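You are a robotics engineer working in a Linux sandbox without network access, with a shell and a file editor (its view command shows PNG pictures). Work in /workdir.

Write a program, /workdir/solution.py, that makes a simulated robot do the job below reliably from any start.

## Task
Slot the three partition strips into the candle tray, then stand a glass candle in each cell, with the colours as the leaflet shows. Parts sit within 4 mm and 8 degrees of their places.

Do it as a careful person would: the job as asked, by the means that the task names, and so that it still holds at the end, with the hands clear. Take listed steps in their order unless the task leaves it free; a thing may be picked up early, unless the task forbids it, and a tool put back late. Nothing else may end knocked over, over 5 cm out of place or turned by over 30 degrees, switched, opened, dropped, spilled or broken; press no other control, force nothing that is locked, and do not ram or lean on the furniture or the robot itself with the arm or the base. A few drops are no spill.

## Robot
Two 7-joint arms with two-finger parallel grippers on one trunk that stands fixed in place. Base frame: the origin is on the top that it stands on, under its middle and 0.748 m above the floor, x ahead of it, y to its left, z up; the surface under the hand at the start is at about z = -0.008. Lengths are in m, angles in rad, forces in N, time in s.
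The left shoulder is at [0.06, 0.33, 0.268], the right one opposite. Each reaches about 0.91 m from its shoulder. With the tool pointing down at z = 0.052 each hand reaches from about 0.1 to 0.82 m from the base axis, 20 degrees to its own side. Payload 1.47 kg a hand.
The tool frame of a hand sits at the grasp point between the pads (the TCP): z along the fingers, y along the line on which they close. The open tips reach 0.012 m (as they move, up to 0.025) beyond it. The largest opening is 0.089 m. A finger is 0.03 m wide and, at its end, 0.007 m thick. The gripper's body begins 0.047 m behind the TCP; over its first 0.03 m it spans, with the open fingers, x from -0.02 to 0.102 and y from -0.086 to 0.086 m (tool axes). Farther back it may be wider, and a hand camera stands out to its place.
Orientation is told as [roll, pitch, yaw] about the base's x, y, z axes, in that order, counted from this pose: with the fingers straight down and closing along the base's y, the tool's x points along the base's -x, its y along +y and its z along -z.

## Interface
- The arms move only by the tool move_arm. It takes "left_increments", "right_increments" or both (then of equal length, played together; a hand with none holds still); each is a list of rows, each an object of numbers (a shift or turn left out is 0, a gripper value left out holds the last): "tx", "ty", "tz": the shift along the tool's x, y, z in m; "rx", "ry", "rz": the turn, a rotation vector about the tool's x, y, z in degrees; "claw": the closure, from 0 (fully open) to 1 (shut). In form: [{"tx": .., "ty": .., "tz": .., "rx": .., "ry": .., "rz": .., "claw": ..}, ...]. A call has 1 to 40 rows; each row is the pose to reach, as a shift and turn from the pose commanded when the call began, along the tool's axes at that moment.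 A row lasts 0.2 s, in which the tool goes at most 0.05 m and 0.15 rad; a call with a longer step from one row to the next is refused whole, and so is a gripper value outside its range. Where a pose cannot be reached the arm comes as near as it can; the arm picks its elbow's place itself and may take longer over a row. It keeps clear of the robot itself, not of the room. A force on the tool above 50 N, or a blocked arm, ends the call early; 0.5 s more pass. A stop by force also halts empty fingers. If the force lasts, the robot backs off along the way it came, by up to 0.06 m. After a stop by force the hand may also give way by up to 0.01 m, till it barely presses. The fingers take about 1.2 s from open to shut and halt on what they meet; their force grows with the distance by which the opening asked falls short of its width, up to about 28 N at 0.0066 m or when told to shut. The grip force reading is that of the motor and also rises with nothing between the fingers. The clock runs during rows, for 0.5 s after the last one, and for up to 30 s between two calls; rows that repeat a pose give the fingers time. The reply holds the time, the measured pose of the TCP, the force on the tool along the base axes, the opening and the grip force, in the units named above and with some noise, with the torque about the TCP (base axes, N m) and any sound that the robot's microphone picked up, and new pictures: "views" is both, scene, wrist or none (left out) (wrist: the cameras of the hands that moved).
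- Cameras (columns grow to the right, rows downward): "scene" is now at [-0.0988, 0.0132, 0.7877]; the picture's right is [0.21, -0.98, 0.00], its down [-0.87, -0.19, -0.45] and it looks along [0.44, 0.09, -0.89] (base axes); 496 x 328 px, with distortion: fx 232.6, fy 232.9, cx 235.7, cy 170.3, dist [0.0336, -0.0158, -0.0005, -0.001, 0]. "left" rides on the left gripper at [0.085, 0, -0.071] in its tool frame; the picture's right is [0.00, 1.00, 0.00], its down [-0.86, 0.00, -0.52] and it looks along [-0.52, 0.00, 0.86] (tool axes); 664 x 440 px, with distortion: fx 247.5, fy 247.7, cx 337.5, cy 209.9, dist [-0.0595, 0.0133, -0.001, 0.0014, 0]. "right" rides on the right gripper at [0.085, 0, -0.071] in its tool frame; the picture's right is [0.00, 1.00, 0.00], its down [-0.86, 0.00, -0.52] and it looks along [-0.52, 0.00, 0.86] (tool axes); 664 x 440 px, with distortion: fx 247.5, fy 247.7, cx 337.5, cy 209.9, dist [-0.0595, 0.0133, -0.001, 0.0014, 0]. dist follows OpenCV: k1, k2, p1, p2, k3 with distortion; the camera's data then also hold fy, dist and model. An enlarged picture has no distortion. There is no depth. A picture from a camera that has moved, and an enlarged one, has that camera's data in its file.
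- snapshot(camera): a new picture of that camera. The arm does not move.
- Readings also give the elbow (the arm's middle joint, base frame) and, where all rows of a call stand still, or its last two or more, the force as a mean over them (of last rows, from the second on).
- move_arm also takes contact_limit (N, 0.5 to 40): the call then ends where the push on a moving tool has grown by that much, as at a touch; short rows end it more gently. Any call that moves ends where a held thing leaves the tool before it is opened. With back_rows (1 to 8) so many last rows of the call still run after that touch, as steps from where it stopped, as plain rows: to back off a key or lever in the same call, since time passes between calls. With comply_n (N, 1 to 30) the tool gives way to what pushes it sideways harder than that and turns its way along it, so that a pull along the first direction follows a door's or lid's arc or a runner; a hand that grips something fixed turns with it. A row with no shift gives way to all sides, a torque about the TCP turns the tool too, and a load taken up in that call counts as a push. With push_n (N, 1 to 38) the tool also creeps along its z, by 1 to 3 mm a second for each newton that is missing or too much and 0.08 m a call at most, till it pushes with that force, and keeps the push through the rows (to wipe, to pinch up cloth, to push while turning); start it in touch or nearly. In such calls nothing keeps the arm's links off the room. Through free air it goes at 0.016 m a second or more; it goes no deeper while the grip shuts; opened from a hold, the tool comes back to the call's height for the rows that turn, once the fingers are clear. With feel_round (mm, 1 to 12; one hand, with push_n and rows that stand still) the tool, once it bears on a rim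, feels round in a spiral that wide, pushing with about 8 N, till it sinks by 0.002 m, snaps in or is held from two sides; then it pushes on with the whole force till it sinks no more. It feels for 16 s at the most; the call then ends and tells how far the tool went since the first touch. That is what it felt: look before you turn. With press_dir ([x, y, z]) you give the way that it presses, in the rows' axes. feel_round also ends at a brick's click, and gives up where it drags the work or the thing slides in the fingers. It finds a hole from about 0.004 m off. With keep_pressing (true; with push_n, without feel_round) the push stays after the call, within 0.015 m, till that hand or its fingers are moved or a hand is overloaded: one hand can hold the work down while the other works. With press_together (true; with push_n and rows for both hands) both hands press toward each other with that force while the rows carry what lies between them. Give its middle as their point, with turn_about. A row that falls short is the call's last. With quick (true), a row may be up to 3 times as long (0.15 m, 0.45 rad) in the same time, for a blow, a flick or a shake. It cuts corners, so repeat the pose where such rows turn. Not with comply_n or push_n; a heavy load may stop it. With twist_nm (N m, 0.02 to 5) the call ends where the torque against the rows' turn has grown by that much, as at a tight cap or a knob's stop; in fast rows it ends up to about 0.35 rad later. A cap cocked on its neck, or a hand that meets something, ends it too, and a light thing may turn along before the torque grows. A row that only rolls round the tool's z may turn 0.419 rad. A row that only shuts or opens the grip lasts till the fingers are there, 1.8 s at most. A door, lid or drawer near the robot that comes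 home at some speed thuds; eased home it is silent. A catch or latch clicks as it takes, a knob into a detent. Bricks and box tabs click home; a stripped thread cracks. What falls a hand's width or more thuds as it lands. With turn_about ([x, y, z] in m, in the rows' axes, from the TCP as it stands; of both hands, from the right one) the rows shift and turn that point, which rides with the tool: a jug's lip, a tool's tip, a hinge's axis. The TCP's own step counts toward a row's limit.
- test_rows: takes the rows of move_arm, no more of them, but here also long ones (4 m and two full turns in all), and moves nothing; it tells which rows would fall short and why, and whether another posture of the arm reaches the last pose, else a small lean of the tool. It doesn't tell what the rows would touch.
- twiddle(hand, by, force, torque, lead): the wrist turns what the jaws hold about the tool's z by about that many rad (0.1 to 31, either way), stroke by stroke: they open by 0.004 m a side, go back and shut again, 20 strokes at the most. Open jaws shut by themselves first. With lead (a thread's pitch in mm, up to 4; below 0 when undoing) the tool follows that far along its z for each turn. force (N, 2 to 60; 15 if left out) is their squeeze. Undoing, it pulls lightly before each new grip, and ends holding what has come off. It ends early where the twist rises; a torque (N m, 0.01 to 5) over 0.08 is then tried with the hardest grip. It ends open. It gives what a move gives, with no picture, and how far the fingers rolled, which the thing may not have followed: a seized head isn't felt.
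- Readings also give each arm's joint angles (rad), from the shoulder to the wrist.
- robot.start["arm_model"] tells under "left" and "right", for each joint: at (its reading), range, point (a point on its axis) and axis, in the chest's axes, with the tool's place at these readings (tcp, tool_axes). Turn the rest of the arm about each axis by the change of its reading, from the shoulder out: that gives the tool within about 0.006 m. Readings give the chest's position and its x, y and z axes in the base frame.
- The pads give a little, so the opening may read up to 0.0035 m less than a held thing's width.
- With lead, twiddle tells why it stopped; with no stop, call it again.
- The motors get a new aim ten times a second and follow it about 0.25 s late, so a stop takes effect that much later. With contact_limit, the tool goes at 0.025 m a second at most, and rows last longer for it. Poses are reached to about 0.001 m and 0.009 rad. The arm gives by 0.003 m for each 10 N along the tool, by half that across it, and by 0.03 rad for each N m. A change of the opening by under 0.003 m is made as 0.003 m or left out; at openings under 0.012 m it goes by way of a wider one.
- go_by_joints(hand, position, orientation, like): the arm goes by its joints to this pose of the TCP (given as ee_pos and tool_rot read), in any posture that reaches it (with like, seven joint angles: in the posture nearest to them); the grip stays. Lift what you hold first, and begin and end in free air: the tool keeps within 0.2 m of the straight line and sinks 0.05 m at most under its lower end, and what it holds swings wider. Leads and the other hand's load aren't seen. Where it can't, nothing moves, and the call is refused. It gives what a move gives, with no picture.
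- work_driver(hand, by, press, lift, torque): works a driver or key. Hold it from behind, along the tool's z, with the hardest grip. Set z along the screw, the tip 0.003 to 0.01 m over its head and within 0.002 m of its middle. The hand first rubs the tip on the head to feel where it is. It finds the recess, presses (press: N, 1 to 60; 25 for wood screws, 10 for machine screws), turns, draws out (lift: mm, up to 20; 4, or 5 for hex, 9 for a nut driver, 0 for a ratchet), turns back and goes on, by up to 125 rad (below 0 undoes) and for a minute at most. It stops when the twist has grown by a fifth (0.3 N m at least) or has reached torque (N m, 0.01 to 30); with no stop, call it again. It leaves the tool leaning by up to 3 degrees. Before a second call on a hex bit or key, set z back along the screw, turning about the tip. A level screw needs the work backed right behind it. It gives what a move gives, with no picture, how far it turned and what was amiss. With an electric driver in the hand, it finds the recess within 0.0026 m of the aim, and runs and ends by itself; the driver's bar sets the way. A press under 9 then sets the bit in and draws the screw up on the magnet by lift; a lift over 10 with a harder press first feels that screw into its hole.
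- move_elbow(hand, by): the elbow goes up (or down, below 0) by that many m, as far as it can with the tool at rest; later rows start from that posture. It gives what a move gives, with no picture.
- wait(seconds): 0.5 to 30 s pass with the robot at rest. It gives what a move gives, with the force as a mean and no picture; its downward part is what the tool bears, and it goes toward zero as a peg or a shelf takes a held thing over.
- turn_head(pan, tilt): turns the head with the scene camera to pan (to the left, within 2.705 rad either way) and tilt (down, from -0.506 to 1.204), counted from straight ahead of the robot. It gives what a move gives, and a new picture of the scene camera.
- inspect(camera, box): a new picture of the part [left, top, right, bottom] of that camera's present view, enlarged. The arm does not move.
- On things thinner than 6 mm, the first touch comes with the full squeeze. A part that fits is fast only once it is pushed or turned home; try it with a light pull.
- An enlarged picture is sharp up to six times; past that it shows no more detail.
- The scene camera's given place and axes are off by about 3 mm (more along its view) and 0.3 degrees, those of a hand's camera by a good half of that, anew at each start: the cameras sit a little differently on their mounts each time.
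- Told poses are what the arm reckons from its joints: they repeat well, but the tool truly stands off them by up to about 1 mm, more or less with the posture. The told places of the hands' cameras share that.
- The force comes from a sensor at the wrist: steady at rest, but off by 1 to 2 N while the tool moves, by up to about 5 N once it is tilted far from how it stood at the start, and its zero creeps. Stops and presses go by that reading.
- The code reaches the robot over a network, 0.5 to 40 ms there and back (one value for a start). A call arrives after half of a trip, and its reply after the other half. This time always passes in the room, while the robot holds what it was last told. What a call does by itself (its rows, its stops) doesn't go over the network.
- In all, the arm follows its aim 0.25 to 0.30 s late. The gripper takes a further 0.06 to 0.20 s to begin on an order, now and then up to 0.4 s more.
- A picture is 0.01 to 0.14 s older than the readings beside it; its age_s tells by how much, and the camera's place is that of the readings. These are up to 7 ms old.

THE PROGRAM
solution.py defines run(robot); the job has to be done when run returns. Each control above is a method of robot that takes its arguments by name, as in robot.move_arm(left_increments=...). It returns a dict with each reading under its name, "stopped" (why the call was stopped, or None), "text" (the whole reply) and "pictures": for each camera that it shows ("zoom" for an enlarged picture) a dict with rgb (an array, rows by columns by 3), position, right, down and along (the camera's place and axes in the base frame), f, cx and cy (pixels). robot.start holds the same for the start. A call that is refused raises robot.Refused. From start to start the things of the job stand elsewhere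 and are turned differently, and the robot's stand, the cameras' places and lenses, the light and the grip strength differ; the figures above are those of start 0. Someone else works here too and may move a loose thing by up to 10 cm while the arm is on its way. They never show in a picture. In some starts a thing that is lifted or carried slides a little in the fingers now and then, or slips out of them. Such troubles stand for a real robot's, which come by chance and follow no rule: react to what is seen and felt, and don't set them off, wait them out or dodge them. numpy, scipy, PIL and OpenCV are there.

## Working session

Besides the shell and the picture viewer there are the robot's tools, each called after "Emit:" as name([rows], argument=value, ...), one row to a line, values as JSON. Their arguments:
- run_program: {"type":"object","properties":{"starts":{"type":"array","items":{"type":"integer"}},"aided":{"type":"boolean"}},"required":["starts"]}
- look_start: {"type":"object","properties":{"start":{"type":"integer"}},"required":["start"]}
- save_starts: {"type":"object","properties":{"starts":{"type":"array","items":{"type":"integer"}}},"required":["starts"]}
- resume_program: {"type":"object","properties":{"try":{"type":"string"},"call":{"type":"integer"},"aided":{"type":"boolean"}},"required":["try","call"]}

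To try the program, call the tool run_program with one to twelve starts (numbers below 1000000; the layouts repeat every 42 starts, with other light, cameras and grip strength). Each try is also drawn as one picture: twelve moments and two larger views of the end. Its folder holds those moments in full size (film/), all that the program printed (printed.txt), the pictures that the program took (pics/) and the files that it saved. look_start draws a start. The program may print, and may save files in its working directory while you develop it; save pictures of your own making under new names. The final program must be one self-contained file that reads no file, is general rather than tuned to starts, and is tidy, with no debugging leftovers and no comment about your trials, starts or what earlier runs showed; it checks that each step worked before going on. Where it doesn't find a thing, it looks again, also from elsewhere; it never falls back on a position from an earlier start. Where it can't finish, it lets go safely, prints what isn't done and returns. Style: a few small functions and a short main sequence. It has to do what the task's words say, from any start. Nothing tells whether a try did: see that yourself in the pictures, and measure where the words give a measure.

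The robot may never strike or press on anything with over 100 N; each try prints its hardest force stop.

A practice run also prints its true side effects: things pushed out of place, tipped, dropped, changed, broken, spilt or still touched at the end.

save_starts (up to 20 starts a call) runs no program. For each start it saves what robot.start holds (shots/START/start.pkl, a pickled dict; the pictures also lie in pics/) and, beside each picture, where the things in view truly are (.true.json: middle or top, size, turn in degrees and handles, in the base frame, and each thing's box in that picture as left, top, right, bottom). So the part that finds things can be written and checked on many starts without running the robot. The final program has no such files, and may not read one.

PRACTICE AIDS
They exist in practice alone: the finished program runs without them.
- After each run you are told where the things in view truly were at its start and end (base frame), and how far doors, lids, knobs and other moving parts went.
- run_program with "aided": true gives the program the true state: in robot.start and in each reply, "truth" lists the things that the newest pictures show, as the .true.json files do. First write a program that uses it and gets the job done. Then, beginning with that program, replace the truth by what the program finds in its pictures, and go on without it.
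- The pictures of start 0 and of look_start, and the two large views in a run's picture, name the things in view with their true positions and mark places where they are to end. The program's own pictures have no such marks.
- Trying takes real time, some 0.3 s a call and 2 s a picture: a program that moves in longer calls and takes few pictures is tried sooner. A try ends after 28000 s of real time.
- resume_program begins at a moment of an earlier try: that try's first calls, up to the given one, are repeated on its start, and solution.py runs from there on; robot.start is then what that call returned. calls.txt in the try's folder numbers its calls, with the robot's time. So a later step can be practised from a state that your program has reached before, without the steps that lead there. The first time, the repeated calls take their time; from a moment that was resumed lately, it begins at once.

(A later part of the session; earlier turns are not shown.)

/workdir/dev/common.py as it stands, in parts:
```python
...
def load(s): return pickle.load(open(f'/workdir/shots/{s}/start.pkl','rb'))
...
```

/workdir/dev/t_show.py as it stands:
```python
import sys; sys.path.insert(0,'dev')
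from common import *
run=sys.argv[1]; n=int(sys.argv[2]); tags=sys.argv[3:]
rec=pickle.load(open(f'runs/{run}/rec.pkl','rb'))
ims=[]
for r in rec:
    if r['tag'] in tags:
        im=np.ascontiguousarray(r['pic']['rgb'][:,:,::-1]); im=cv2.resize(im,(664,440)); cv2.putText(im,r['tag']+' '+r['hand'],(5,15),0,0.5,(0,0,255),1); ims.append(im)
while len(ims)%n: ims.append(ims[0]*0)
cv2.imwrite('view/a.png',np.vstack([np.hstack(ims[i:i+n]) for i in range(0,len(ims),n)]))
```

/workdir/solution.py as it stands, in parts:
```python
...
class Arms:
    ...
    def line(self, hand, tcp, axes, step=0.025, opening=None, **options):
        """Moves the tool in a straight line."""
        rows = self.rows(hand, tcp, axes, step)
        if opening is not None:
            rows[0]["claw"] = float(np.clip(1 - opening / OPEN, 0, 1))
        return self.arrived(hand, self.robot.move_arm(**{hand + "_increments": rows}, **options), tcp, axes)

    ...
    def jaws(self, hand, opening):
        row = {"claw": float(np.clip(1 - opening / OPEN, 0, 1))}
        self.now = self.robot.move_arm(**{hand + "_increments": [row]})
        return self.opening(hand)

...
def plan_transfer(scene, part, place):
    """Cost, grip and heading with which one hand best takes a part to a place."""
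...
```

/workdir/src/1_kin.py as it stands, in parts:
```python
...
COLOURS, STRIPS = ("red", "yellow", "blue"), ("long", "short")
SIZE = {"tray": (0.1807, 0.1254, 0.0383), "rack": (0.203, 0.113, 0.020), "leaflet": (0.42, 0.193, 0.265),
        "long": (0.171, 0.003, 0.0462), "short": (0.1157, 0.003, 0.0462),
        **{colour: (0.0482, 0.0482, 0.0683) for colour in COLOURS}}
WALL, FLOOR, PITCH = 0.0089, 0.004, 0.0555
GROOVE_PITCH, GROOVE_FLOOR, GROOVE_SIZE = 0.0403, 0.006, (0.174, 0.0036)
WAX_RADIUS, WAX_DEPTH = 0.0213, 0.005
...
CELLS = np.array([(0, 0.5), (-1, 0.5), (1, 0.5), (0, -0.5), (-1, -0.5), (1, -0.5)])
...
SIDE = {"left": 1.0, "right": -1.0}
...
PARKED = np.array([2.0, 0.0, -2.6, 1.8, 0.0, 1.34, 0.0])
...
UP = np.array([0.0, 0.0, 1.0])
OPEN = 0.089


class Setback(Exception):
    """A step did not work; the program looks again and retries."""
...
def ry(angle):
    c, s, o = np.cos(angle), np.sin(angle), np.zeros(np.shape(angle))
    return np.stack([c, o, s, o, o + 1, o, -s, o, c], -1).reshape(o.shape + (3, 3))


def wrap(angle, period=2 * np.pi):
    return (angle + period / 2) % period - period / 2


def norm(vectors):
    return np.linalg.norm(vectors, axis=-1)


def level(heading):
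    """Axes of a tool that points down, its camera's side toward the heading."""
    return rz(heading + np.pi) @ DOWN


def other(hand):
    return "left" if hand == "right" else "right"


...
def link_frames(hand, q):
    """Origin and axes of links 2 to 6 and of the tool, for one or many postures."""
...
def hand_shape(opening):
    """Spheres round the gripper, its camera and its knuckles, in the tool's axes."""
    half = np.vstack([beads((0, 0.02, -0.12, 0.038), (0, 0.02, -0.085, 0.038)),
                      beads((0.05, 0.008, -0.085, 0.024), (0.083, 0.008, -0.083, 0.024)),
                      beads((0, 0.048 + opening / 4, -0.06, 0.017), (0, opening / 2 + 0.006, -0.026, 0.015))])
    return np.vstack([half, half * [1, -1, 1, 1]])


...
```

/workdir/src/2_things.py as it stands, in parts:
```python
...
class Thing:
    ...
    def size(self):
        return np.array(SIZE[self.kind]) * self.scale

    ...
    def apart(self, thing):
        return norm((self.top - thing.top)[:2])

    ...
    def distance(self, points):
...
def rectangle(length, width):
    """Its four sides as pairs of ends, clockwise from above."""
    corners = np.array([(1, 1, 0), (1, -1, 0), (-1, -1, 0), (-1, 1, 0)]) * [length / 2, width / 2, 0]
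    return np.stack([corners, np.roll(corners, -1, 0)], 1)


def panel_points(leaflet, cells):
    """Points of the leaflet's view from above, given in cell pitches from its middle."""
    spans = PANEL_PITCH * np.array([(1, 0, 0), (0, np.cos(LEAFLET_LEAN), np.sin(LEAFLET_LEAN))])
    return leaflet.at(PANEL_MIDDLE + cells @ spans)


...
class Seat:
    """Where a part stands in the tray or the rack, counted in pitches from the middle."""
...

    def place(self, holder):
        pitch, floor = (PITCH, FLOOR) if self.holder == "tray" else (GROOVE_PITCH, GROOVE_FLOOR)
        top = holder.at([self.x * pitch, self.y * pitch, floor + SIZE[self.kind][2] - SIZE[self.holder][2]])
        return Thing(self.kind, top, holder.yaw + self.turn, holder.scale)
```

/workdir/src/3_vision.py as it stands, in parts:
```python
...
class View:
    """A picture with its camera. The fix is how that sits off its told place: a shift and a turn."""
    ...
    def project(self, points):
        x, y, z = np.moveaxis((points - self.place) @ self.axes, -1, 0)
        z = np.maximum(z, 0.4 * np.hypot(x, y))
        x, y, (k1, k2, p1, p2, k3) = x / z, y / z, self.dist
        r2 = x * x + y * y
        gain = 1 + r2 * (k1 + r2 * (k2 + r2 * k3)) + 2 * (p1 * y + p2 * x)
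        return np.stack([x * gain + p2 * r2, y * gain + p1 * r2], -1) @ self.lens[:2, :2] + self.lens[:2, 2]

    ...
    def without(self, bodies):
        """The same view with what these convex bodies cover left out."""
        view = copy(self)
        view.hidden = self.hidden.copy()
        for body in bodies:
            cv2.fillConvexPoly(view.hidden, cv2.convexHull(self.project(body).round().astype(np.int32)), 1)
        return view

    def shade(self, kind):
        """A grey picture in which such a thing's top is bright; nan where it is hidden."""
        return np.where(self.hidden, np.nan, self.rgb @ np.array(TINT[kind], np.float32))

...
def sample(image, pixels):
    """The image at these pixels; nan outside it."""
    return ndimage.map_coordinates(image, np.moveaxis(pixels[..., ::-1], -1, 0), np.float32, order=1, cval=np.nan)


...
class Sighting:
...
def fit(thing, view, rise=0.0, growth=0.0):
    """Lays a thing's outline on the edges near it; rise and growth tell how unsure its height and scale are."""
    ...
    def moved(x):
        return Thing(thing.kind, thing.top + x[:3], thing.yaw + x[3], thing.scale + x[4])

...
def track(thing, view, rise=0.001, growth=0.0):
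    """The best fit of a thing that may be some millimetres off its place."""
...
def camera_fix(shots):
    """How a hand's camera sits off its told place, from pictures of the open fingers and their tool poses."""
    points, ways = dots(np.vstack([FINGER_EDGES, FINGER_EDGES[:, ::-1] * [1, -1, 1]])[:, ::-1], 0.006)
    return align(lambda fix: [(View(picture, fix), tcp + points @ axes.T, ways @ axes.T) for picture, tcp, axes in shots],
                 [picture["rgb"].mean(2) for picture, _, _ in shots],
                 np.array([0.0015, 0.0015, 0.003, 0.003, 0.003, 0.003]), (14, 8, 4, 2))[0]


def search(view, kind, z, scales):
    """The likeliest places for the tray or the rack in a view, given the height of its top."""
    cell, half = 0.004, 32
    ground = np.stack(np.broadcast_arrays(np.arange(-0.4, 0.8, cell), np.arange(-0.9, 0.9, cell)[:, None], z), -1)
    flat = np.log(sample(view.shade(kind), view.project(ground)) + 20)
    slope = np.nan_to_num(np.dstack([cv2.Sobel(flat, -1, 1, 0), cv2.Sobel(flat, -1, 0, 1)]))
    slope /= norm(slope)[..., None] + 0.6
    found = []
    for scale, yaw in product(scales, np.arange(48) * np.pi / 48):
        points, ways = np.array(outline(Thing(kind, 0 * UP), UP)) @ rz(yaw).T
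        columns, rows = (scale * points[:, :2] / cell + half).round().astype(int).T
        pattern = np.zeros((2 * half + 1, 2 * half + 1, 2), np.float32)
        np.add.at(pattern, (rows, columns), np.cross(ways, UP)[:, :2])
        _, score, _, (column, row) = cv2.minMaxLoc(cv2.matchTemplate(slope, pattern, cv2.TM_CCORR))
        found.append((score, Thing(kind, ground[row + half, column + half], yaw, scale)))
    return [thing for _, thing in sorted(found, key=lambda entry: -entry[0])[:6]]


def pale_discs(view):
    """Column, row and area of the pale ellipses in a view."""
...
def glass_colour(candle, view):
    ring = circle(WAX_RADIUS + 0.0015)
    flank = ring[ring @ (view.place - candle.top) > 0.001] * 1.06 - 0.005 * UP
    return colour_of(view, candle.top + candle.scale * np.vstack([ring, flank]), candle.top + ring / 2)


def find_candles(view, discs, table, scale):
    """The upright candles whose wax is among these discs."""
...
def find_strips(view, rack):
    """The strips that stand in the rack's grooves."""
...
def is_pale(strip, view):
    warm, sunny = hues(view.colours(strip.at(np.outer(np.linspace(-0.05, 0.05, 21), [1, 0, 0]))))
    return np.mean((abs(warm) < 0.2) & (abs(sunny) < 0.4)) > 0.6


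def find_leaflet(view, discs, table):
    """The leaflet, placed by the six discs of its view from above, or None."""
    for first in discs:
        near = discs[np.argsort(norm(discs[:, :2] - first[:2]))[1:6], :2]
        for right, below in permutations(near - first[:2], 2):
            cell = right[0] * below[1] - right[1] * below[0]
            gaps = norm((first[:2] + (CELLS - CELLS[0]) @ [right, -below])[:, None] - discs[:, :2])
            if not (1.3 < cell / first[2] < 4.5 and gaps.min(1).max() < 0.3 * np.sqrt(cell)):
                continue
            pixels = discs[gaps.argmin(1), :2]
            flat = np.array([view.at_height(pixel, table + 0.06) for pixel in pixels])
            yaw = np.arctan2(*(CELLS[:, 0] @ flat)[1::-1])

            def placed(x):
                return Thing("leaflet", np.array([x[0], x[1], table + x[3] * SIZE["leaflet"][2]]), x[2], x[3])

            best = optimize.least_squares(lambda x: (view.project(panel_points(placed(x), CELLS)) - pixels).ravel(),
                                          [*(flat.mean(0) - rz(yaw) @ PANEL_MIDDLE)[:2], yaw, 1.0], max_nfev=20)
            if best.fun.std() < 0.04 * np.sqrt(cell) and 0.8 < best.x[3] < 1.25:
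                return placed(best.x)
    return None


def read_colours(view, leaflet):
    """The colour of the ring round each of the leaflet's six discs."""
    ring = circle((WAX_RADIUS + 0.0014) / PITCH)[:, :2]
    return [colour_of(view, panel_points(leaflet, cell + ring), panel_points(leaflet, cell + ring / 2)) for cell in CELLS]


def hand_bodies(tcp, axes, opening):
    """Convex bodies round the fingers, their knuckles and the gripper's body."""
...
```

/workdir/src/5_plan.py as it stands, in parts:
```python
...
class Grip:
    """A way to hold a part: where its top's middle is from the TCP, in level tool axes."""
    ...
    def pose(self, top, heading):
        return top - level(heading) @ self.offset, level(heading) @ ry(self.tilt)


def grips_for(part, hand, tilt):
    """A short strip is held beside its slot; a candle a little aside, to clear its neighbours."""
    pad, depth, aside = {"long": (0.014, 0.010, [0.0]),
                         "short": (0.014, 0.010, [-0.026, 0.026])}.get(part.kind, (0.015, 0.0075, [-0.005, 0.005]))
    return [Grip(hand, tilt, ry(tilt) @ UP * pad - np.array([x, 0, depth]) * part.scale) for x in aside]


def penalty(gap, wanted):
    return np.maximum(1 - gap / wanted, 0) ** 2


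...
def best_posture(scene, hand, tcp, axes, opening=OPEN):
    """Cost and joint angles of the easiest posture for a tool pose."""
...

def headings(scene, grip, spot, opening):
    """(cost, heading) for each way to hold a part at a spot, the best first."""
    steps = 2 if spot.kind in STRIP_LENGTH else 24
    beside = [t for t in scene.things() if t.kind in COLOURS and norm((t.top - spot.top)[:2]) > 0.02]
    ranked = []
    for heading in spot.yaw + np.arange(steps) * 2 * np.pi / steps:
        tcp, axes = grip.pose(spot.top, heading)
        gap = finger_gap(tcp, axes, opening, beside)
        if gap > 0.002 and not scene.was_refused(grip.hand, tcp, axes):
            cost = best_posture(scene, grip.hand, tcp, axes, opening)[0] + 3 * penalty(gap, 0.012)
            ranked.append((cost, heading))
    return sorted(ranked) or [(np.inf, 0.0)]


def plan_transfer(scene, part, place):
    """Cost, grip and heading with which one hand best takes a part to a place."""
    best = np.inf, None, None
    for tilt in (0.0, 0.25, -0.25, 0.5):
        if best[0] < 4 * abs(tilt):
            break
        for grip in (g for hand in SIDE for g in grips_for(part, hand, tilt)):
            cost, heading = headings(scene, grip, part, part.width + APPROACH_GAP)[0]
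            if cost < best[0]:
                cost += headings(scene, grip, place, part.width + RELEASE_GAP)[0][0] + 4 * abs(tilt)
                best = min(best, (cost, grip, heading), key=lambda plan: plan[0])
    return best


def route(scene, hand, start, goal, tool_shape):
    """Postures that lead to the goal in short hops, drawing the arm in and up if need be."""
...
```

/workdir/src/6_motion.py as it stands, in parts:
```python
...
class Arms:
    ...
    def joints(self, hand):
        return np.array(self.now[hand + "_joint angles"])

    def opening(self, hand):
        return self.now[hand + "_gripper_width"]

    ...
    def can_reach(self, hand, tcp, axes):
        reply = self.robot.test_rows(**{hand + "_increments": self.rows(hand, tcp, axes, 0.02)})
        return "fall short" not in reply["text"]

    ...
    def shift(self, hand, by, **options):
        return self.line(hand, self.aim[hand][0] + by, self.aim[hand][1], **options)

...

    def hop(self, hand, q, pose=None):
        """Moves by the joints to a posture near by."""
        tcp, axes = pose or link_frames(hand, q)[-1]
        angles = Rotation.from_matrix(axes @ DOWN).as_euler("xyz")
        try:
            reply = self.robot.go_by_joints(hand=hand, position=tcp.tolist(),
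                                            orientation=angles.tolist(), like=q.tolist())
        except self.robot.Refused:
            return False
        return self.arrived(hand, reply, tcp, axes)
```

View /workdir/view/a.png

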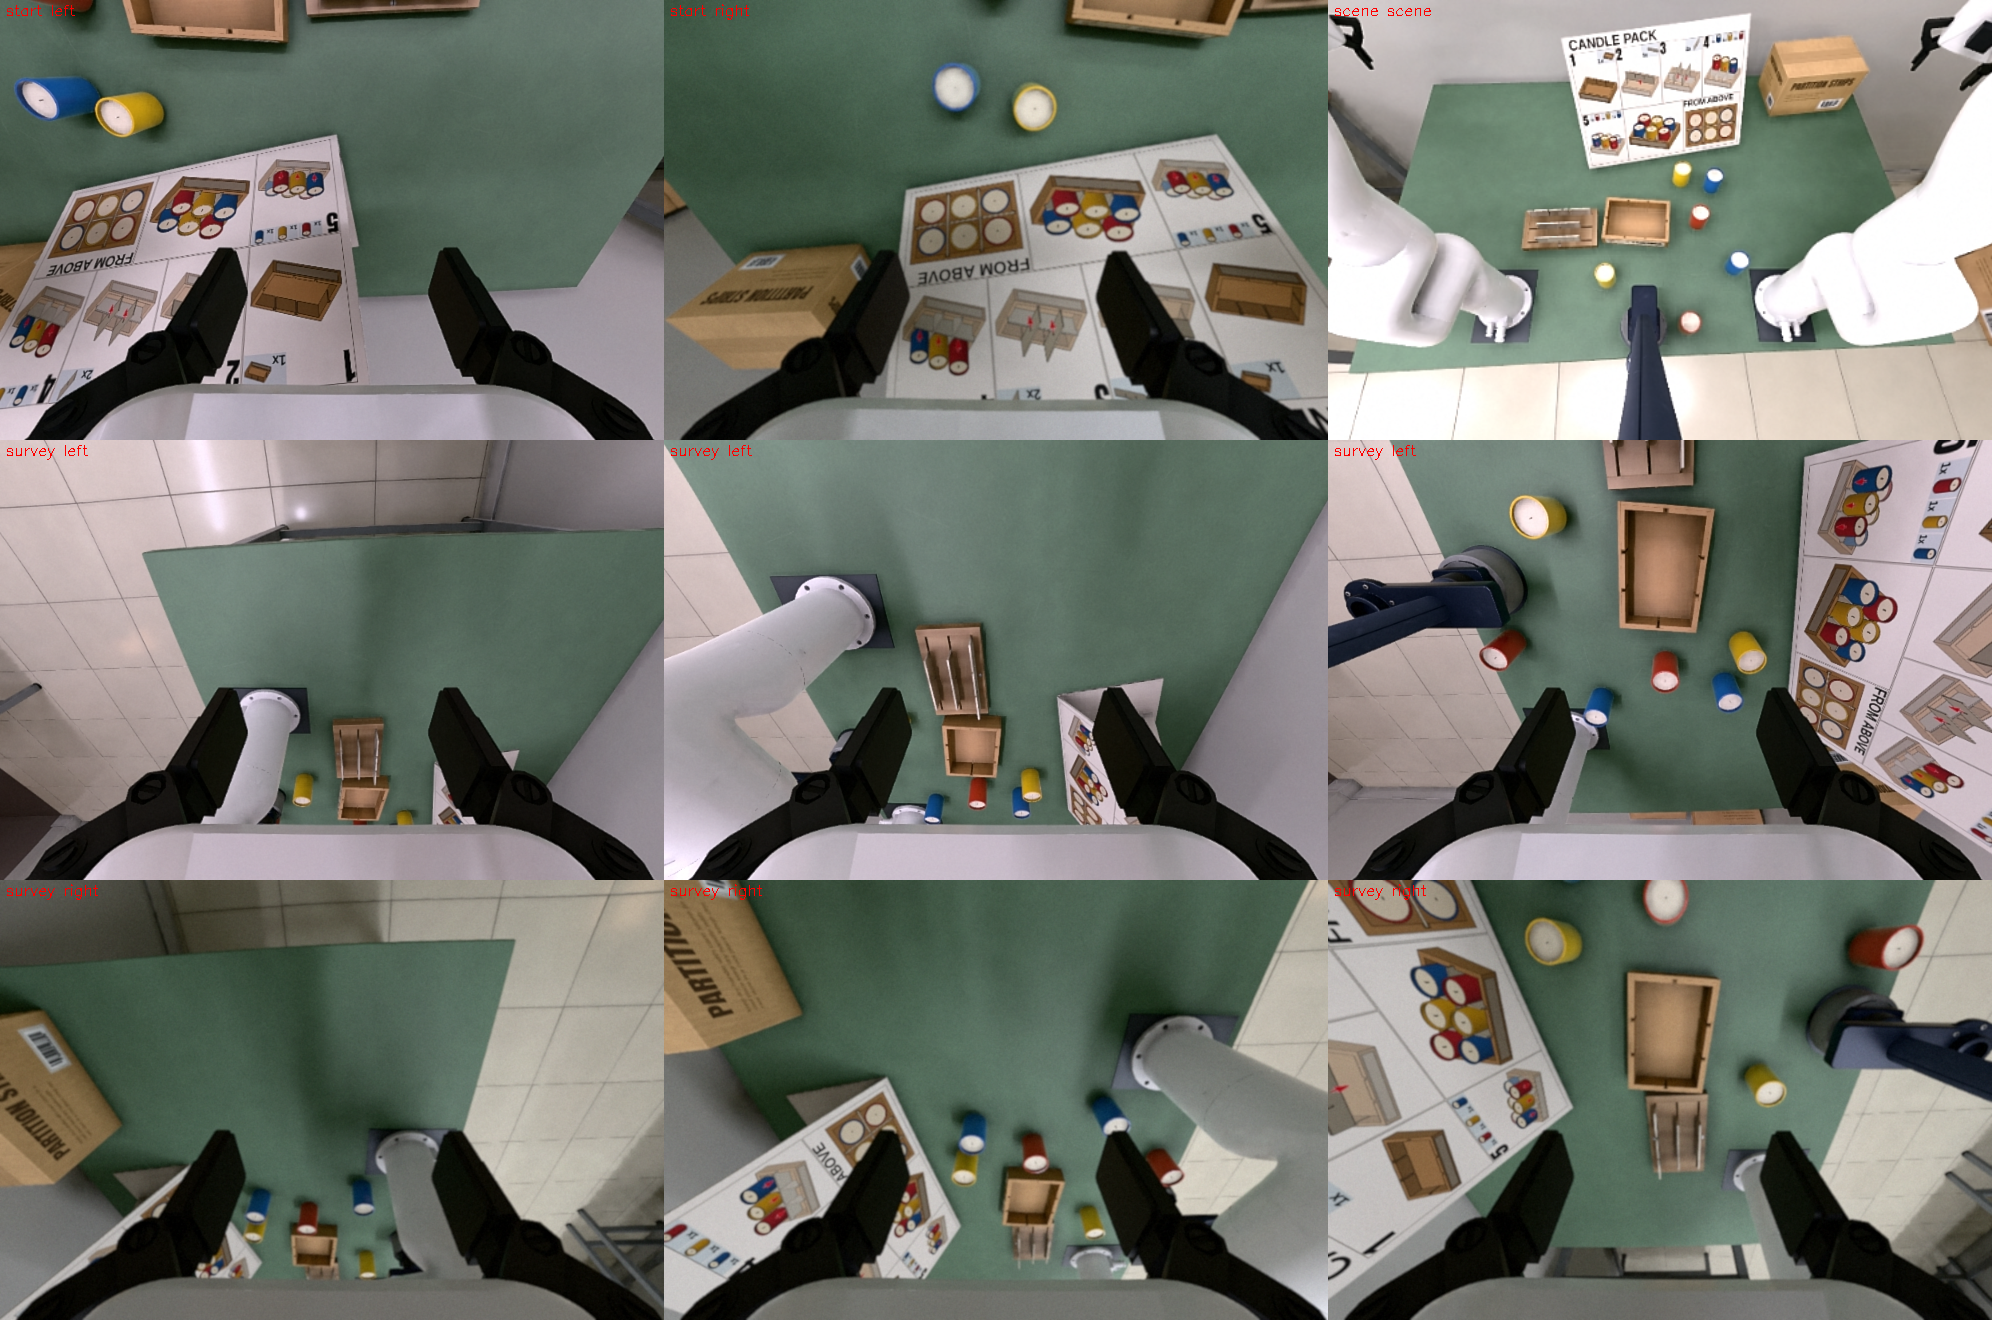

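```bash
cd /workdir && python dev/t_show.py 009_start7 3 start scene survey && python - <<'E'
import cv2
a=cv2.imread('view/a.png'); cv2.imwrite('view/a.png',cv2.resize(a,None,fx=.75,fy=.75,interpolation=cv2.INTER_AREA))
import pickle
rec=pickle.load(open('runs/009_start7/rec.pkl','rb'))
S=set()
for r in rec[:9]:
    for t in r['truth']:
        k=(t['name'],tuple(t['centre']))
        if k not in S: S.add(k); print(r['tag'],t['name'],t['centre'],t['yaw'],t['size'])
E
```

```text
start candle tray [0.216, -0.343, 0.014] 83.0 [0.17, 0.118, 0.036]
start long partition strip [0.108, -0.545, 0.024] 85.0 [0.16, 0.003, 0.043]
start short partition strip [0.183, -0.551, 0.024] 85.0 [0.108, 0.003, 0.043]
start short partition strip [0.146, -0.548, 0.024] 85.0 [0.108, 0.003, 0.043]
start glass candle [0.105, 0.029, 0.028] 167.0 [0.045, 0.045, 0.064]
start glass candle [0.263, -0.113, 0.028] 59.0 [0.045, 0.045, 0.064]
start glass candle [0.068, -0.219, 0.028] -33.0 [0.045, 0.045, 0.064]
start glass candle [0.346, 0.024, 0.028] 104.0 [0.045, 0.045, 0.064]
start glass candle [0.28, -0.205, 0.028] 178.0 [0.045, 0.045, 0.064]
start glass candle [0.366, -0.13, 0.028] -60.0 [0.045, 0.045, 0.064]
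```

View /workdir/view/a.png

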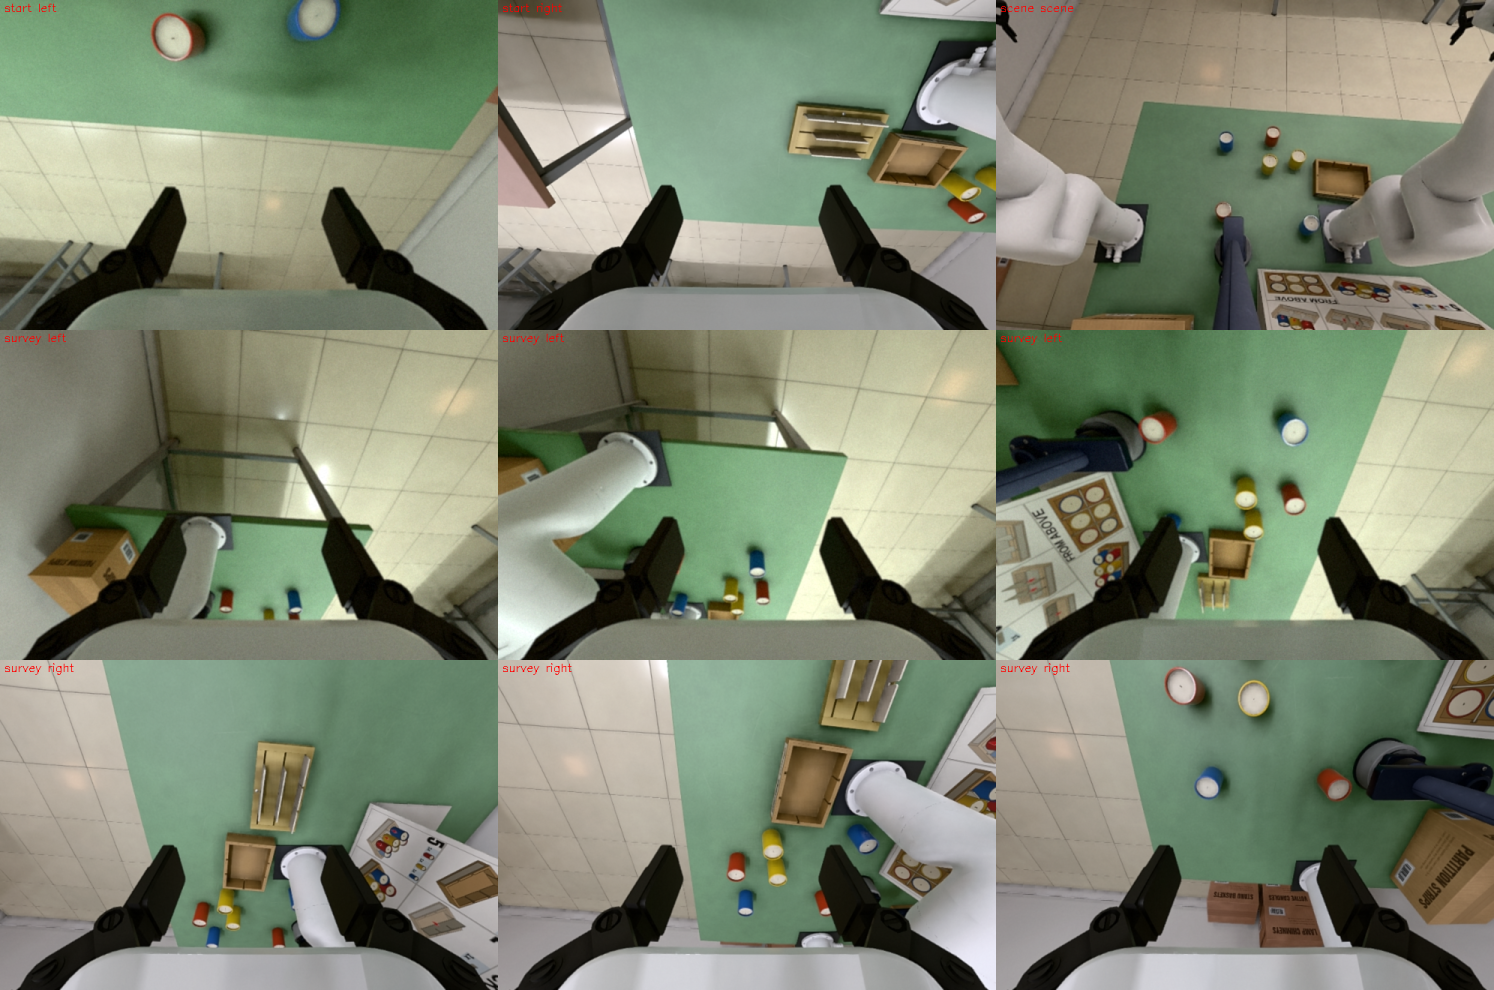

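```bash
cd /workdir && python - <<'E'
import re
def sub(f,a,b,n=1):
    s=open(f).read(); assert a in s,(f,a); open(f,'w').write(s.replace(a,b))
sub('src/1_kin.py','GROOVE_PITCH, GROOVE_FLOOR, GROOVE_SIZE = 0.0403, 0.006, (0.174, 0.0036)','GROOVE_PITCH, GROOVE_FLOOR = 0.0403, 0.006')
sub('src/1_kin.py','OPEN = 0.089\n','''OPEN, FINGER_TIP = 0.089, 0.024

# How the work is gone about.
APPROACH_GAP, RELEASE_GAP, HOVER, STRIP_BITE = 0.022, 0.005, 0.11, 0.015
VIEWPOINTS = ((0.27, 0.02, 90), (0.33, 0.40, 90), (0.20, 0.62, 90), (0.24, 0.14, 0), (0.40, 0.20, 150))
NUDGES = 0.0015 * np.array([(0, 0), (1, 0), (-1, 0), (2, 0), (-2, 0), (0, 1), (0, -1), (3, 0), (-3, 0)])
''')
sub('src/3_vision.py','np.log(sample(view.shade(kind), view.project(ground)) + 20)','np.log(sample(view.shade(kind), view.project(ground)).clip(0) + 20)')
sub('src/5_plan.py','STRIP_LENGTH','STRIPS')
sub('src/5_plan.py','''    """A short strip is held beside its slot; a candle a little aside, to clear its neighbours."""
    pad, depth, aside = {"long": (0.014, 0.010, [0.0]),
                         "short": (0.014, 0.010, [-0.026, 0.026])}.get(part.kind, (0.015, 0.0075, [-0.005, 0.005]))
    return [Grip(hand, tilt, ry(tilt) @ UP * pad - np.array([x, 0, depth]) * part.scale) for x in aside]
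''','''    """A strip is held by its middle; a candle a little aside, to clear its neighbours."""
    pad, depth, aside = {"long": (FINGER_TIP, 0.020, [0.0]), "short": (FINGER_TIP, STRIP_BITE, [0.0])}.get(
        part.kind, (0.015, 0.0075 * part.scale, [-0.005, 0.005]))
    return [Grip(hand, tilt, ry(tilt) @ UP * pad - [x, 0, depth]) for x in aside]
''')
sub('src/5_plan.py','''        return top - level(heading) @ self.offset, level(heading) @ ry(self.tilt)
''','''        return top - level(heading) @ self.offset, level(heading) @ ry(self.tilt)

    def held(self, part, tcp, axes):
        return replace(part, top=tcp + axes @ ry(-self.tilt) @ self.offset, yaw=np.arctan2(axes[1, 0], axes[0, 0]))
''')
sub('src/5_plan.py','''def headings(scene, grip, spot, opening):
    """(cost, heading) for each way to hold a part at a spot, the best first."""''','''def best_heading(scene, grip, spot, opening):
    """Cost and heading of the best way to hold a part at a spot."""''')
sub('src/5_plan.py','norm((t.top - spot.top)[:2]) > 0.02','t.apart(spot) > 0.02')
sub('src/5_plan.py','return sorted(ranked) or [(np.inf, 0.0)]','return min(ranked, default=(np.inf, 0.0))')
sub('src/5_plan.py','''    """Cost, grip and heading with which one hand best takes a part to a place."""
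    best = np.inf, None, None''','''    """Cost and grip with which one hand best takes a part to a place."""
    best = np.inf, None''')
sub('src/5_plan.py','''            cost, heading = headings(scene, grip, part, part.width + APPROACH_GAP)[0]
            if cost < best[0]:
                cost += headings(scene, grip, place, part.width + RELEASE_GAP)[0][0] + 4 * abs(tilt)
                best = min(best, (cost, grip, heading), key=lambda plan: plan[0])''','''            cost = 4 * abs(tilt) + best_heading(scene, grip, part, part.width + APPROACH_GAP)[0]
            if cost < best[0]:
                cost += best_heading(scene, grip, place, part.width + RELEASE_GAP)[0]
                best = cheapest([best, (cost, grip)])''')
sub('src/5_plan.py','''def penalty(gap, wanted):''','''def cheapest(options):
    return min(options, key=lambda option: option[0])


def penalty(gap, wanted):''')
sub('src/6_motion.py','''    def hop(self, hand, q, pose=None):
        """Moves by the joints to a posture near by."""''','''    def hop(self, hand, q, pose=None, splits=2):
        """Moves by the joints to a posture near by, in halves if that is refused."""''')
sub('src/6_motion.py','''        except self.robot.Refused:
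            return False''','''        except self.robot.Refused:
            return (splits > 0 and self.hop(hand, (self.joints(hand) + q) / 2, None, splits - 1)
                    and self.hop(hand, q, pose, splits - 1))''')
sub('src/3_vision.py','''def find_leaflet(view, discs, table):''','''def confirm(part, view):
    """The part as a close view shows it, or None if it isn't there."""
    seen = track(part, view)
    looks_right = is_pale(seen.thing, view) if part.kind in STRIPS else glass_colour(seen.thing, view) == part.kind
    return seen.thing if seen and looks_right else None


def find_leaflet(view, discs, table):''')
E
cat > src/4_scene.py <<'E'


# --------------------------------------------------------------------- scene

class Scene:
    """What is known of the table and the things on it."""

    def __init__(self):
        self.table, self.scale = -0.005, 1.0
        self.tray = self.rack = self.leaflet = self.colours = None
        self.loose, self.packed, self.refused = [], [], []

    def things(self):
        holders = [holder for holder in (self.tray, self.rack) if holder]
        return holders + self.loose + [seat.place(self.tray) for seat in self.packed]

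    def parts(self, *kinds):
        return [part for part in self.loose if part.kind in kinds]

    def bulk_distance(self, points):
        """Distance to the leaflet and to whatever may stand far ahead or behind."""
        outskirts = np.maximum(0.42 - abs(points[..., 0] - 0.22), points[..., 2] - 0.15)
        return np.minimum(outskirts, self.leaflet.distance(points) if self.leaflet else 1.0)

    def was_refused(self, hand, tcp, axes):
        return any(hand == by and norm((tcp - at)[:2]) < 0.015 and abs(axes - turned).max() < 0.15
                   for by, at, turned in self.refused)

    def standing(self, thing):
        """The thing at the measured scale, standing on the table or, if a strip, in the rack."""
        height = SIZE[thing.kind][2] + GROOVE_FLOOR * (thing.kind in STRIPS)
        return replace(thing, top=np.r_[thing.top[:2], self.table + height * self.scale], scale=self.scale)

    def resize(self, table, scale):
        self.table, self.scale = table, scale
        self.tray, self.rack, *self.loose = (t and self.standing(t) for t in (self.tray, self.rack, *self.loose))

    def bare(self, view, thing):
        """The view without the candles that hide part of the tray or the rack."""
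        if thing.kind not in ("tray", "rack"):
            return view
        contents = [seat.place(thing if thing.kind == "tray" else self.tray) for seat in self.packed]
        return view.without(t.corners(0.5) for t in self.loose + contents if t.kind in COLOURS)

    def locate(self, kind, view):
        """Looks for the tray or the rack in a view; notes and gives it if it is there."""
        known, beside = (self.tray, self.rack) if kind == "tray" else (self.rack, self.tray)
        view = view.without([beside.corners(0.5)] if beside else [])
        scales, growth = ((self.scale,), 0.0) if self.tray else ((0.93, 1.0, 1.07), 0.05)
        guesses = search(view, kind, self.table + SIZE[kind][2] * self.scale, scales)
        if known:
            guesses = [known] + [replace(guess, yaw=known.yaw + wrap(guess.yaw - known.yaw, np.pi))
                                 for guess in guesses if guess.apart(known) < 0.2]
        best = max((fit(guess, self.bare(view, guess), 0.001, growth) for guess in guesses), key=lambda seen: seen.score)
        if not best or best.score < (0.03 if known else 0.13):
            return None
        self.scale = best.thing.scale
        setattr(self, kind, self.standing(best.thing))
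        return getattr(self, kind)

    def note(self, found):
        kept = [old for old in self.loose if all(old.apart(new) > 0.025 for new in found)]
        self.loose = kept + [self.standing(new) for new in found]

    def note_candles(self, view, discs):
        """Notes the candles that are neither in the tray nor printed on the leaflet."""
        def is_loose(candle):
            sight = np.linspace(view.place, candle.top - UP * candle.size[2], 80)
            return not (self.tray and self.tray.distance(sight[-1]) < 0.005
                        or self.leaflet and self.leaflet.distance(sight).min() < 0.01)

        self.note([candle for candle in find_candles(view, discs, self.table, self.scale) if is_loose(candle)])

    def take_in(self, view):
        """Notes all that a view shows, and gives the leaflet if it is in it."""
        discs = pale_discs(view)
        leaflet = find_leaflet(view, discs, self.table)
        self.leaflet = leaflet or self.leaflet
        self.locate("tray", view)
        self.note_candles(view, discs)
        if self.tray and not self.rack:
            self.locate("rack", view)
        return leaflet

    def refresh(self, thing, view):
        """Brings the tray or a loose part up to date from a close view; gives None if it isn't there."""
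        if thing.kind == "tray":
            return self.locate("tray", view)
        self.loose = [part for part in self.loose if part.apart(thing) > 0.025]
        self.note_candles(view, pale_discs(view))
        seen = confirm(next((part for part in self.parts(thing.kind) if part.apart(thing) < 0.025), thing), view)
        self.note([seen] if seen else [])
        return seen and self.standing(seen)
E
cat > src/7_worker.py <<'E'


class Worker(Arms):
    """The robot with what it knows of the scene, of its cameras and of the part in its hand."""

    def __init__(self, robot):
        super().__init__(robot)
        self.scene, self.fix = Scene(), {"scene": np.zeros(6)}
        self.grip = self.part = None

    def holds(self, hand):
        return bool(self.grip) and self.grip.hand == hand and self.opening(hand) > 0.4 * self.part.width

    def rise(self, hand, height=0.16):
        if (lift := height - self.pose(hand)[0][2]) > 0.02:
            self.shift(hand, lift * UP, step=0.015)

    def travel(self, hand, q, pose=None):
        """Takes an arm to a posture, on a route clear of all that is known."""
        self.rise(hand)
        load = [(0, 0, 0.055, 0.024)] * self.holds(hand)
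        *stops, _ = route(self.scene, hand, self.joints(hand), q, np.vstack([hand_shape(self.opening(hand)), *load]))
        return all(self.hop(hand, stop) for stop in stops) and self.hop(hand, q, pose)

    def park(self, hand):
        return norm(self.pose(hand)[0] - link_frames(hand, PARKED)[-1][0]) < 0.01 or self.travel(hand, PARKED)

    def visit(self, hand, tcp, axes, above=0.0):
        """Parks the other hand and brings this one above a pose that it can go down to."""
        q = best_posture(self.scene, hand, tcp + above * UP, axes)[1]
        there = (q is not None and self.park(other(hand)) and self.travel(hand, q, (tcp + above * UP, axes))
                 and self.can_reach(hand, tcp, axes))
        if not there:
            self.scene.refused.append((hand, tcp, axes))
        return there

    def look(self, camera):
        """A new view, without the hand that carries the camera and what that holds."""
        view = View(self.robot.snapshot(camera=camera)["pictures"][camera], self.fix[camera])
        if camera not in SIDE:
            return view
        load = [self.grip.held(self.part, *self.pose(camera)).corners()] if self.holds(camera) else []
        return view.without(hand_bodies(*self.pose(camera), self.opening(camera)) + load)


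# ------------------------------------------------------------------- looking

def get_ready(worker):
    """Raises and parks the hands, and on the way finds how their cameras sit."""
    for hand in SIDE:
        shots = [(worker.robot.start["pictures"][hand], *worker.pose(hand))]
        worker.rise(hand, 0.34)
        shots.append((worker.robot.snapshot(camera=hand)["pictures"][hand], *worker.pose(hand)))
        worker.fix[hand] = camera_fix(shots)
    for hand in (*SIDE, *SIDE):
        worker.park(hand)
    worker.now = worker.robot.turn_head(pan=0.0, tilt=1.15)


def read_leaflet(worker, camera, view, leaflet):
    """The colours of the cells, from an enlarged picture of the leaflet's view from above, or None."""
    corners = view.project(panel_points(leaflet, rectangle(4.0, 3.0)[:, 0, :2])).clip(0, view.rgb.shape[1::-1])
    box = [int(edge) for edge in (*corners.min(0), *corners.max(0))]
    zoom = View(worker.robot.inspect(camera=camera, box=box)["pictures"]["zoom"], worker.fix[camera])
    leaflet = find_leaflet(zoom, pale_discs(zoom), worker.scene.table)
    colours = leaflet and read_colours(zoom, leaflet)
    return colours if colours and all(colours) else None


def glance(worker, camera):
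    view = worker.look(camera)
    if (leaflet := worker.scene.take_in(view)) and not worker.scene.colours:
        worker.scene.colours = read_leaflet(worker, camera, view, leaflet)
    return view


def survey(worker, found):
    """Looks from one place after another until something is found; tells whether it was."""
    if not found() and all(worker.park(hand) for hand in SIDE):
        glance(worker, "scene")
    for (x, y, heading), hand in product(VIEWPOINTS, ("right", "left")):
        if not found() and worker.visit(hand, np.array([x, y * SIDE[hand], 0.3]), level(np.radians(heading) * SIDE[hand])):
            glance(worker, hand)
    return found()


def hover_over(worker, thing, height):
    """Brings whichever hand is best placed above a thing, and tells which."""
    for _ in range(6):
        _, heading, grip = cheapest((*best_heading(worker.scene, grip, thing, OPEN), grip)
                                    for grip in (Grip(hand, 0.0, height * UP) for hand in SIDE))
        if worker.visit(grip.hand, *grip.pose(thing.top, heading)):
            return grip.hand
    raise Setback(f"no hand gets above the {thing.kind}")


def size_up(worker):
    """Finds the table's height and the parts' scale from how large the tray looks from two heights."""
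    scene, hand, looks = worker.scene, hover_over(worker, worker.scene.tray, 0.11), []
    for height in (0.0, 0.33):
        worker.rise(hand, height)
        view = glance(worker, hand)
        if not (seen := track(scene.tray, scene.bare(view, scene.tray), 0.0, 0.05)):
            raise Setback("the tray isn't seen from above")
        looks.append((seen.thing.scale, view.place[2] - scene.tray.top[2]))
    (near_scale, near), (far_scale, far) = looks
    scale = (far_scale * far - near_scale * near) / max(far - near, 0.05)
    if abs(scale - far_scale) > 0.06:
        raise Setback("two looks at the tray disagree")
    scene.resize(scene.tray.top[2] + near * (1 - scale / near_scale) - SIZE["tray"][2] * scale, scale)
E
python - <<'E'
import sympy as sp
s,d,n,f=sp.symbols('s d n f')
sn,sf=sp.symbols('sn sf')
# true top is d above the assumed: apparent scale s_i = s*H_i/(H_i-d)
print(sp.solve([sn*(n-d)-s*n,sf*(f-d)-s*f],[s,d]))
E
```

```text
Traceback (most recent call last):
  File "<stdin>", line 1, in <module>
ModuleNotFoundError: No module named 'sympy'
```

```bash
cd /workdir && cat > dev/sub.py <<'E'
def sub(f,a,b):
    f='/workdir/src/'+f if not '/' in f else f
    s=open(f).read(); assert s.count(a)==1,(f,s.count(a),a); open(f,'w').write(s.replace(a,b))
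E
python - <<'E'
exec(open('dev/sub.py').read())
s=open('src/7_worker.py').read(); i=s.index('def size_up'); open('src/7_worker.py','w').write(s[:i]+'''def size_up(worker):
    """Finds the table's height and the parts' scale from how large the tray looks from two heights."""
    scene, hand, looks = worker.scene, hover_over(worker, worker.scene.tray, HOVER), []
    for height in (0.0, 0.33):
        worker.rise(hand, height)
        view = worker.look(hand)
        if not scene.locate("tray", view):
            raise Setback("the tray isn't seen from above")
        looks.append((view.place[2] - scene.tray.top[2]) / np.array([1, scene.scale]))
    (near, seems_near), (far, seems_far) = looks
    scale = (far - near) / (seems_far - seems_near)
    if not abs(scale - scene.scale) < 0.06:
        raise Setback("two looks at the tray disagree")
    scene.resize(view.place[2] - scale * (seems_far + SIZE["tray"][2]), scale)
    glance(worker, hand)
''')
sub('7_worker.py','''        looks.append((view.place[2] - scene.tray.top[2]) / np.array([1, scene.scale]))
''','''        looks.append((view.place[2], (view.place[2] - scene.tray.top[2]) / scene.scale))
''')
sub('4_scene.py','self.table, self.scale = -0.005, 1.0','self.table, self.scale, self.sized = -0.005, 1.0, False')
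sub('4_scene.py','self.table, self.scale = table, scale','self.table, self.scale, self.sized = table, scale, True')
sub('4_scene.py','if self.tray else ((0.93','if self.sized else ((0.93')
sub('4_scene.py','if self.tray and not self.rack:','if self.sized and not self.rack:')
E
cat > src/8_job.py <<'E'


def learn_job(worker):
    """Finds the tray, reads the leaflet and measures the parts."""
    scene = worker.scene
    scene.tray = None
    if not survey(worker, lambda: scene.tray and scene.colours):
        raise Setback("the leaflet can't be read" if scene.tray else "the tray isn't found")
    size_up(worker)
    survey(worker, lambda: scene.rack and len(scene.parts(*COLOURS)) >= len(CELLS))


def find_parts(worker, kind):
    """The loose parts of a kind; they are searched for if none is known."""
    scene = worker.scene
    if kind in COLOURS:
        survey(worker, lambda: scene.parts(kind))
    elif not scene.parts(kind) and survey(worker, lambda: scene.rack):
        view = worker.look(hover_over(worker, scene.rack, HOVER + 0.04))
        scene.rack = scene.locate("rack", view)
        scene.note(find_strips(view, scene.rack) if scene.rack else [])
    if not scene.parts(kind):
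        raise Setback("no such part is seen")
    return scene.parts(kind)


# ------------------------------------------------------------------ handling

def approach(worker, grip, mark, spot_at, opening, clearance):
    """Brings the hand just above a spot that goes with a mark, which it keeps in sight in case it is moved.

    Gives the mark as last seen and the hand's pose at the spot.
    """
    scene, hand = worker.scene, grip.hand
    for _ in range(8):
        cost, heading = best_heading(scene, grip, spot_at(mark), opening)
        if cost == np.inf:
            break
        there = worker.visit(hand, *grip.pose(spot_at(mark).top, heading), HOVER)
        check_hold(worker)
        if not there:
            continue
        expected, mark = mark, scene.refresh(mark, worker.look(hand))
        if not mark:
            raise Setback(f"the {NAMES[expected.kind]} is no longer where it was")
        spot = spot_at(mark)
        if spot.apart(spot_at(expected)) < 0.012:
            tcp, axes = grip.pose(spot.top, heading + wrap(mark.yaw - expected.yaw, np.pi))
            worker.line(hand, tcp + clearance * UP, axes, opening=None if worker.grip else opening)
            view = scene.bare(worker.look(hand), mark)
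            check_hold(worker)
            again = fit(mark, view, 0.001)
            if again.score > -0.05 and spot_at(again.thing).apart(spot) < 0.0025:
                return mark, tcp, axes
    raise Setback(f"the {hand} hand doesn't get to the {NAMES[mark.kind]}")


def check_hold(worker):
    if worker.grip and not worker.holds(worker.grip.hand):
        raise Setback("it is not in the fingers")


def pick(worker, grip, part):
    """Takes hold of a part and lifts it."""
    hand = grip.hand
    part, tcp, axes = approach(worker, grip, part, lambda mark: mark, part.width + APPROACH_GAP, 0.035)
    if not worker.line(hand, tcp, axes, contact_limit=6):
        raise Setback("the fingers met something on the way down")
    worker.scene.forget(part)
    worker.grip, worker.part, worker.origin = grip, part, (tcp, axes)
    if abs(worker.jaws(hand, 0.0) - part.width) > 0.004:
        raise Setback("the fingers closed on something else")
    check_hold(worker)
    worker.shift(hand, HOVER * UP, step=0.015)
    check_hold(worker)


def lower(worker, tcp, axes):
    """Lowers the held part till it bears, and tells whether it got down. If it catches, it is tried a little aside."""
    hand = worker.grip.hand
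    for nudge in NUDGES:
        aim = tcp + np.r_[axes[:2, :2] @ nudge, 0]
        if nudge.any():
            worker.shift(hand, 0.004 * UP)
            worker.line(hand, np.r_[aim[:2], worker.aim[hand][0][2]], axes)
        if worker.line(hand, aim + 0.004 * UP, axes, step=0.0025, contact_limit=6):
            worker.line(hand, aim - 0.005 * UP, axes, step=0.001, contact_limit=4)
        if worker.pose(hand)[0][2] < tcp[2] + 0.009:
            return True
        print("caught", nudge, worker.pose(hand)[0][2] - tcp[2])
        check_hold(worker)
    return False


def let_go(worker):
    hand, worker.grip = worker.grip.hand, None
    worker.jaws(hand, max(worker.part.width + RELEASE_GAP, 0.013))
    worker.rise(hand)


def press_home(worker, hand, strip):
    """Presses a strip's middle down with the shut fingertips, and tells whether it is home."""
    tcp, axes = worker.aim[hand]
    home = strip.top - FINGER_TIP * axes[:, 2] + 0.015 * abs(axes[2, 0]) * UP
    worker.line(hand, home + (STRIP_BITE + 0.01) * UP, axes, opening=0.0)
    worker.line(hand, home - 0.005 * UP, axes, step=0.0015, contact_limit=8)
    proud = worker.pose(hand)[0][2] - home[2]
    print("proud", proud)
    worker.line(hand, tcp, axes)
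    return proud < 0.003


def place(worker, seat):
    """Puts the held part into its seat. A short strip goes in till the fingers meet the long one, then is pressed home."""
    grip, short = worker.grip, seat.kind == "short"

    def spot_at(tray):
        spot = seat.place(tray)
        return replace(spot, top=spot.top + short * STRIP_BITE * UP)

    tray, tcp, axes = approach(worker, grip, worker.scene.tray, spot_at, worker.part.width + RELEASE_GAP,
                               0.057 if seat.kind in COLOURS else 0.047)
    if not lower(worker, tcp, axes):
        raise Setback("it doesn't go in")
    let_go(worker)
    worker.scene.packed.append(seat)
    if short:
        tray = worker.scene.locate("tray", worker.look(grip.hand)) or tray
        press_home(worker, grip.hand, seat.place(tray))


def put_back(worker):
    """Returns a held part to where it was taken from, and clears the hand."""
    hand = worker.grip.hand
    if worker.holds(hand) and worker.visit(hand, *worker.origin, HOVER):
        worker.shift(hand, (0.03 - HOVER) * UP)
        worker.shift(hand, -0.035 * UP, step=0.002, contact_limit=4)
        worker.scene.note([worker.part])
    let_go(worker)


def pack(worker, seat):
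    """Fetches the handiest part for a seat and puts it in."""
    scene = worker.scene
    _, grip, part = cheapest((*plan_transfer(scene, part, seat.place(scene.tray)), part)
                             for part in find_parts(worker, seat.kind))
    if not grip:
        scene.loose, scene.refused = [], []
        raise Setback("no hand reaches both it and its seat")
    pick(worker, grip, part)
    place(worker, seat)


def persist(step, worker, *details):
    """Tries a step several times, and tells whether it worked."""
    for _ in range(8):
        try:
            step(worker, *details)
            return True
        except Setback as setback:
            print("Trying again:", *details, setback)
            if worker.grip:
                put_back(worker)
    return False


def run(robot):
    worker = Worker(robot)
    get_ready(worker)
    if not persist(learn_job, worker):
        return print("Not done: nothing is packed.")
    seats = [Seat("long", "tray", 0, 0), Seat("short", "tray", -0.5, 0, np.pi / 2), Seat("short", "tray", 0.5, 0, np.pi / 2)]
    seats += [Seat(colour, "tray", *cell) for colour, cell in zip(worker.scene.colours, CELLS)]
    while seats and persist(pack, worker, seats[0]):
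        seats.pop(0)
    for hand in SIDE:
        worker.park(hand)
    print("Not done: " + ", ".join(map(str, seats)) if seats else "The tray is packed.")
E
python - <<'E'
exec(open('dev/sub.py').read())
sub('4_scene.py','''    def note(self, found):
        kept = [old for old in self.loose if all(old.apart(new) > 0.025 for new in found)]
        self.loose = kept + [self.standing(new) for new in found]
''','''    def forget(self, part):
        self.loose = [old for old in self.loose if old.apart(part) > 0.025]

    def note(self, found):
        for part in found:
            self.forget(part)
            self.loose.append(self.standing(part))
''')
sub('4_scene.py','        self.loose = [part for part in self.loose if part.apart(thing) > 0.025]\n','        self.forget(thing)\n')
sub('7_worker.py','self.grip = self.part = None','self.grip = self.part = self.origin = None')
sub('1_kin.py','WALL, FLOOR, PITCH =','''NAMES = {"tray": "tray", **{kind: kind + " strip" for kind in STRIPS}, **{kind: kind + " candle" for kind in COLOURS}}
WALL, FLOOR, PITCH =''')
sub('2_things.py','''    def place(self, holder):''','''    def __str__(self):
        return f"{NAMES[self.kind]} at ({self.x:g}, {self.y:g})"

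    def place(self, holder):''')
E
cat > dev/log.py <<'E'


# ---- development wrapper: records all calls
import pickle, time, traceback, sys
_run, _LOG, _W = run, [], []
_init = Worker.__init__
def _new_init(self, robot):
    _init(self, robot); _W.append(self)
Worker.__init__ = _new_init
_print = print
def print(*a):
    _LOG.append(dict(name='print', text=' '.join(map(str, a)))); _print(*a)
class _Spy:
    def __init__(self, robot): self._r = robot; self.start = robot.start; self.Refused = robot.Refused; self.n = 0
    def __getattr__(self, name):
        def call(**k):
            st = [f.name for f in traceback.extract_stack()[:-1]]; st = [s for s in st[len(st) - st[::-1].index('run'):] if s not in ('persist', '<genexpr>', 'pack')]
            sc = _W[0].scene; th = lambda t: t and (t.kind, t.top.copy(), float(t.yaw), float(t.scale)); self.n += 1
            e = dict(name=name, n=self.n, stack=st, args={a: (b if 'incr' not in a else b[-1:]) for a, b in k.items()}, cpu=time.process_time(), fix=dict(_W[0].fix), table=sc.table, scale=sc.scale,
                     belief=[th(t) for t in [sc.tray, sc.rack, sc.leaflet, *sc.loose] if t], packed=[(s.kind, s.holder, s.x, s.y, s.turn) for s in sc.packed], grip=_W[0].grip and (_W[0].grip.hand, _W[0].grip.tilt, _W[0].grip.offset), part=th(_W[0].part))
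            _LOG.append(e)
            try: r = getattr(self._r, name)(**k)
            except self.Refused as x: e['refused'] = str(x); raise
            e['reply'] = r; return r
        return call
def run(robot):
    _LOG.append(dict(name='start', n=0, stack=[], args={}, reply=robot.start, cpu=time.process_time())); t0 = time.time()
    try: _run(_Spy(robot))
    finally:
        pickle.dump(_LOG, open('log.pkl', 'wb')); _print('colours', _W[0].scene.colours and ''.join(c[0] for c in _W[0].scene.colours), 'table %.4f scale %.4f real %.0f cpu %.0f' % (_W[0].scene.table, _W[0].scene.scale, time.time() - t0, time.process_time()))
E
cat > mk.sh <<'E'
#!/bin/bash
cd /workdir; cat src/*.py > solution.py; for f in "$@"; do cat dev/$f.py >> solution.py; done; python -c "import ast;ast.parse(open('solution.py').read())"; wc -l solution.py
E
chmod +x mk.sh; ./mk.sh log; python -m pyflakes solution.py 2>&1 | head
```

```text
1134 solution.py
python3.13: No module named pyflakes
```

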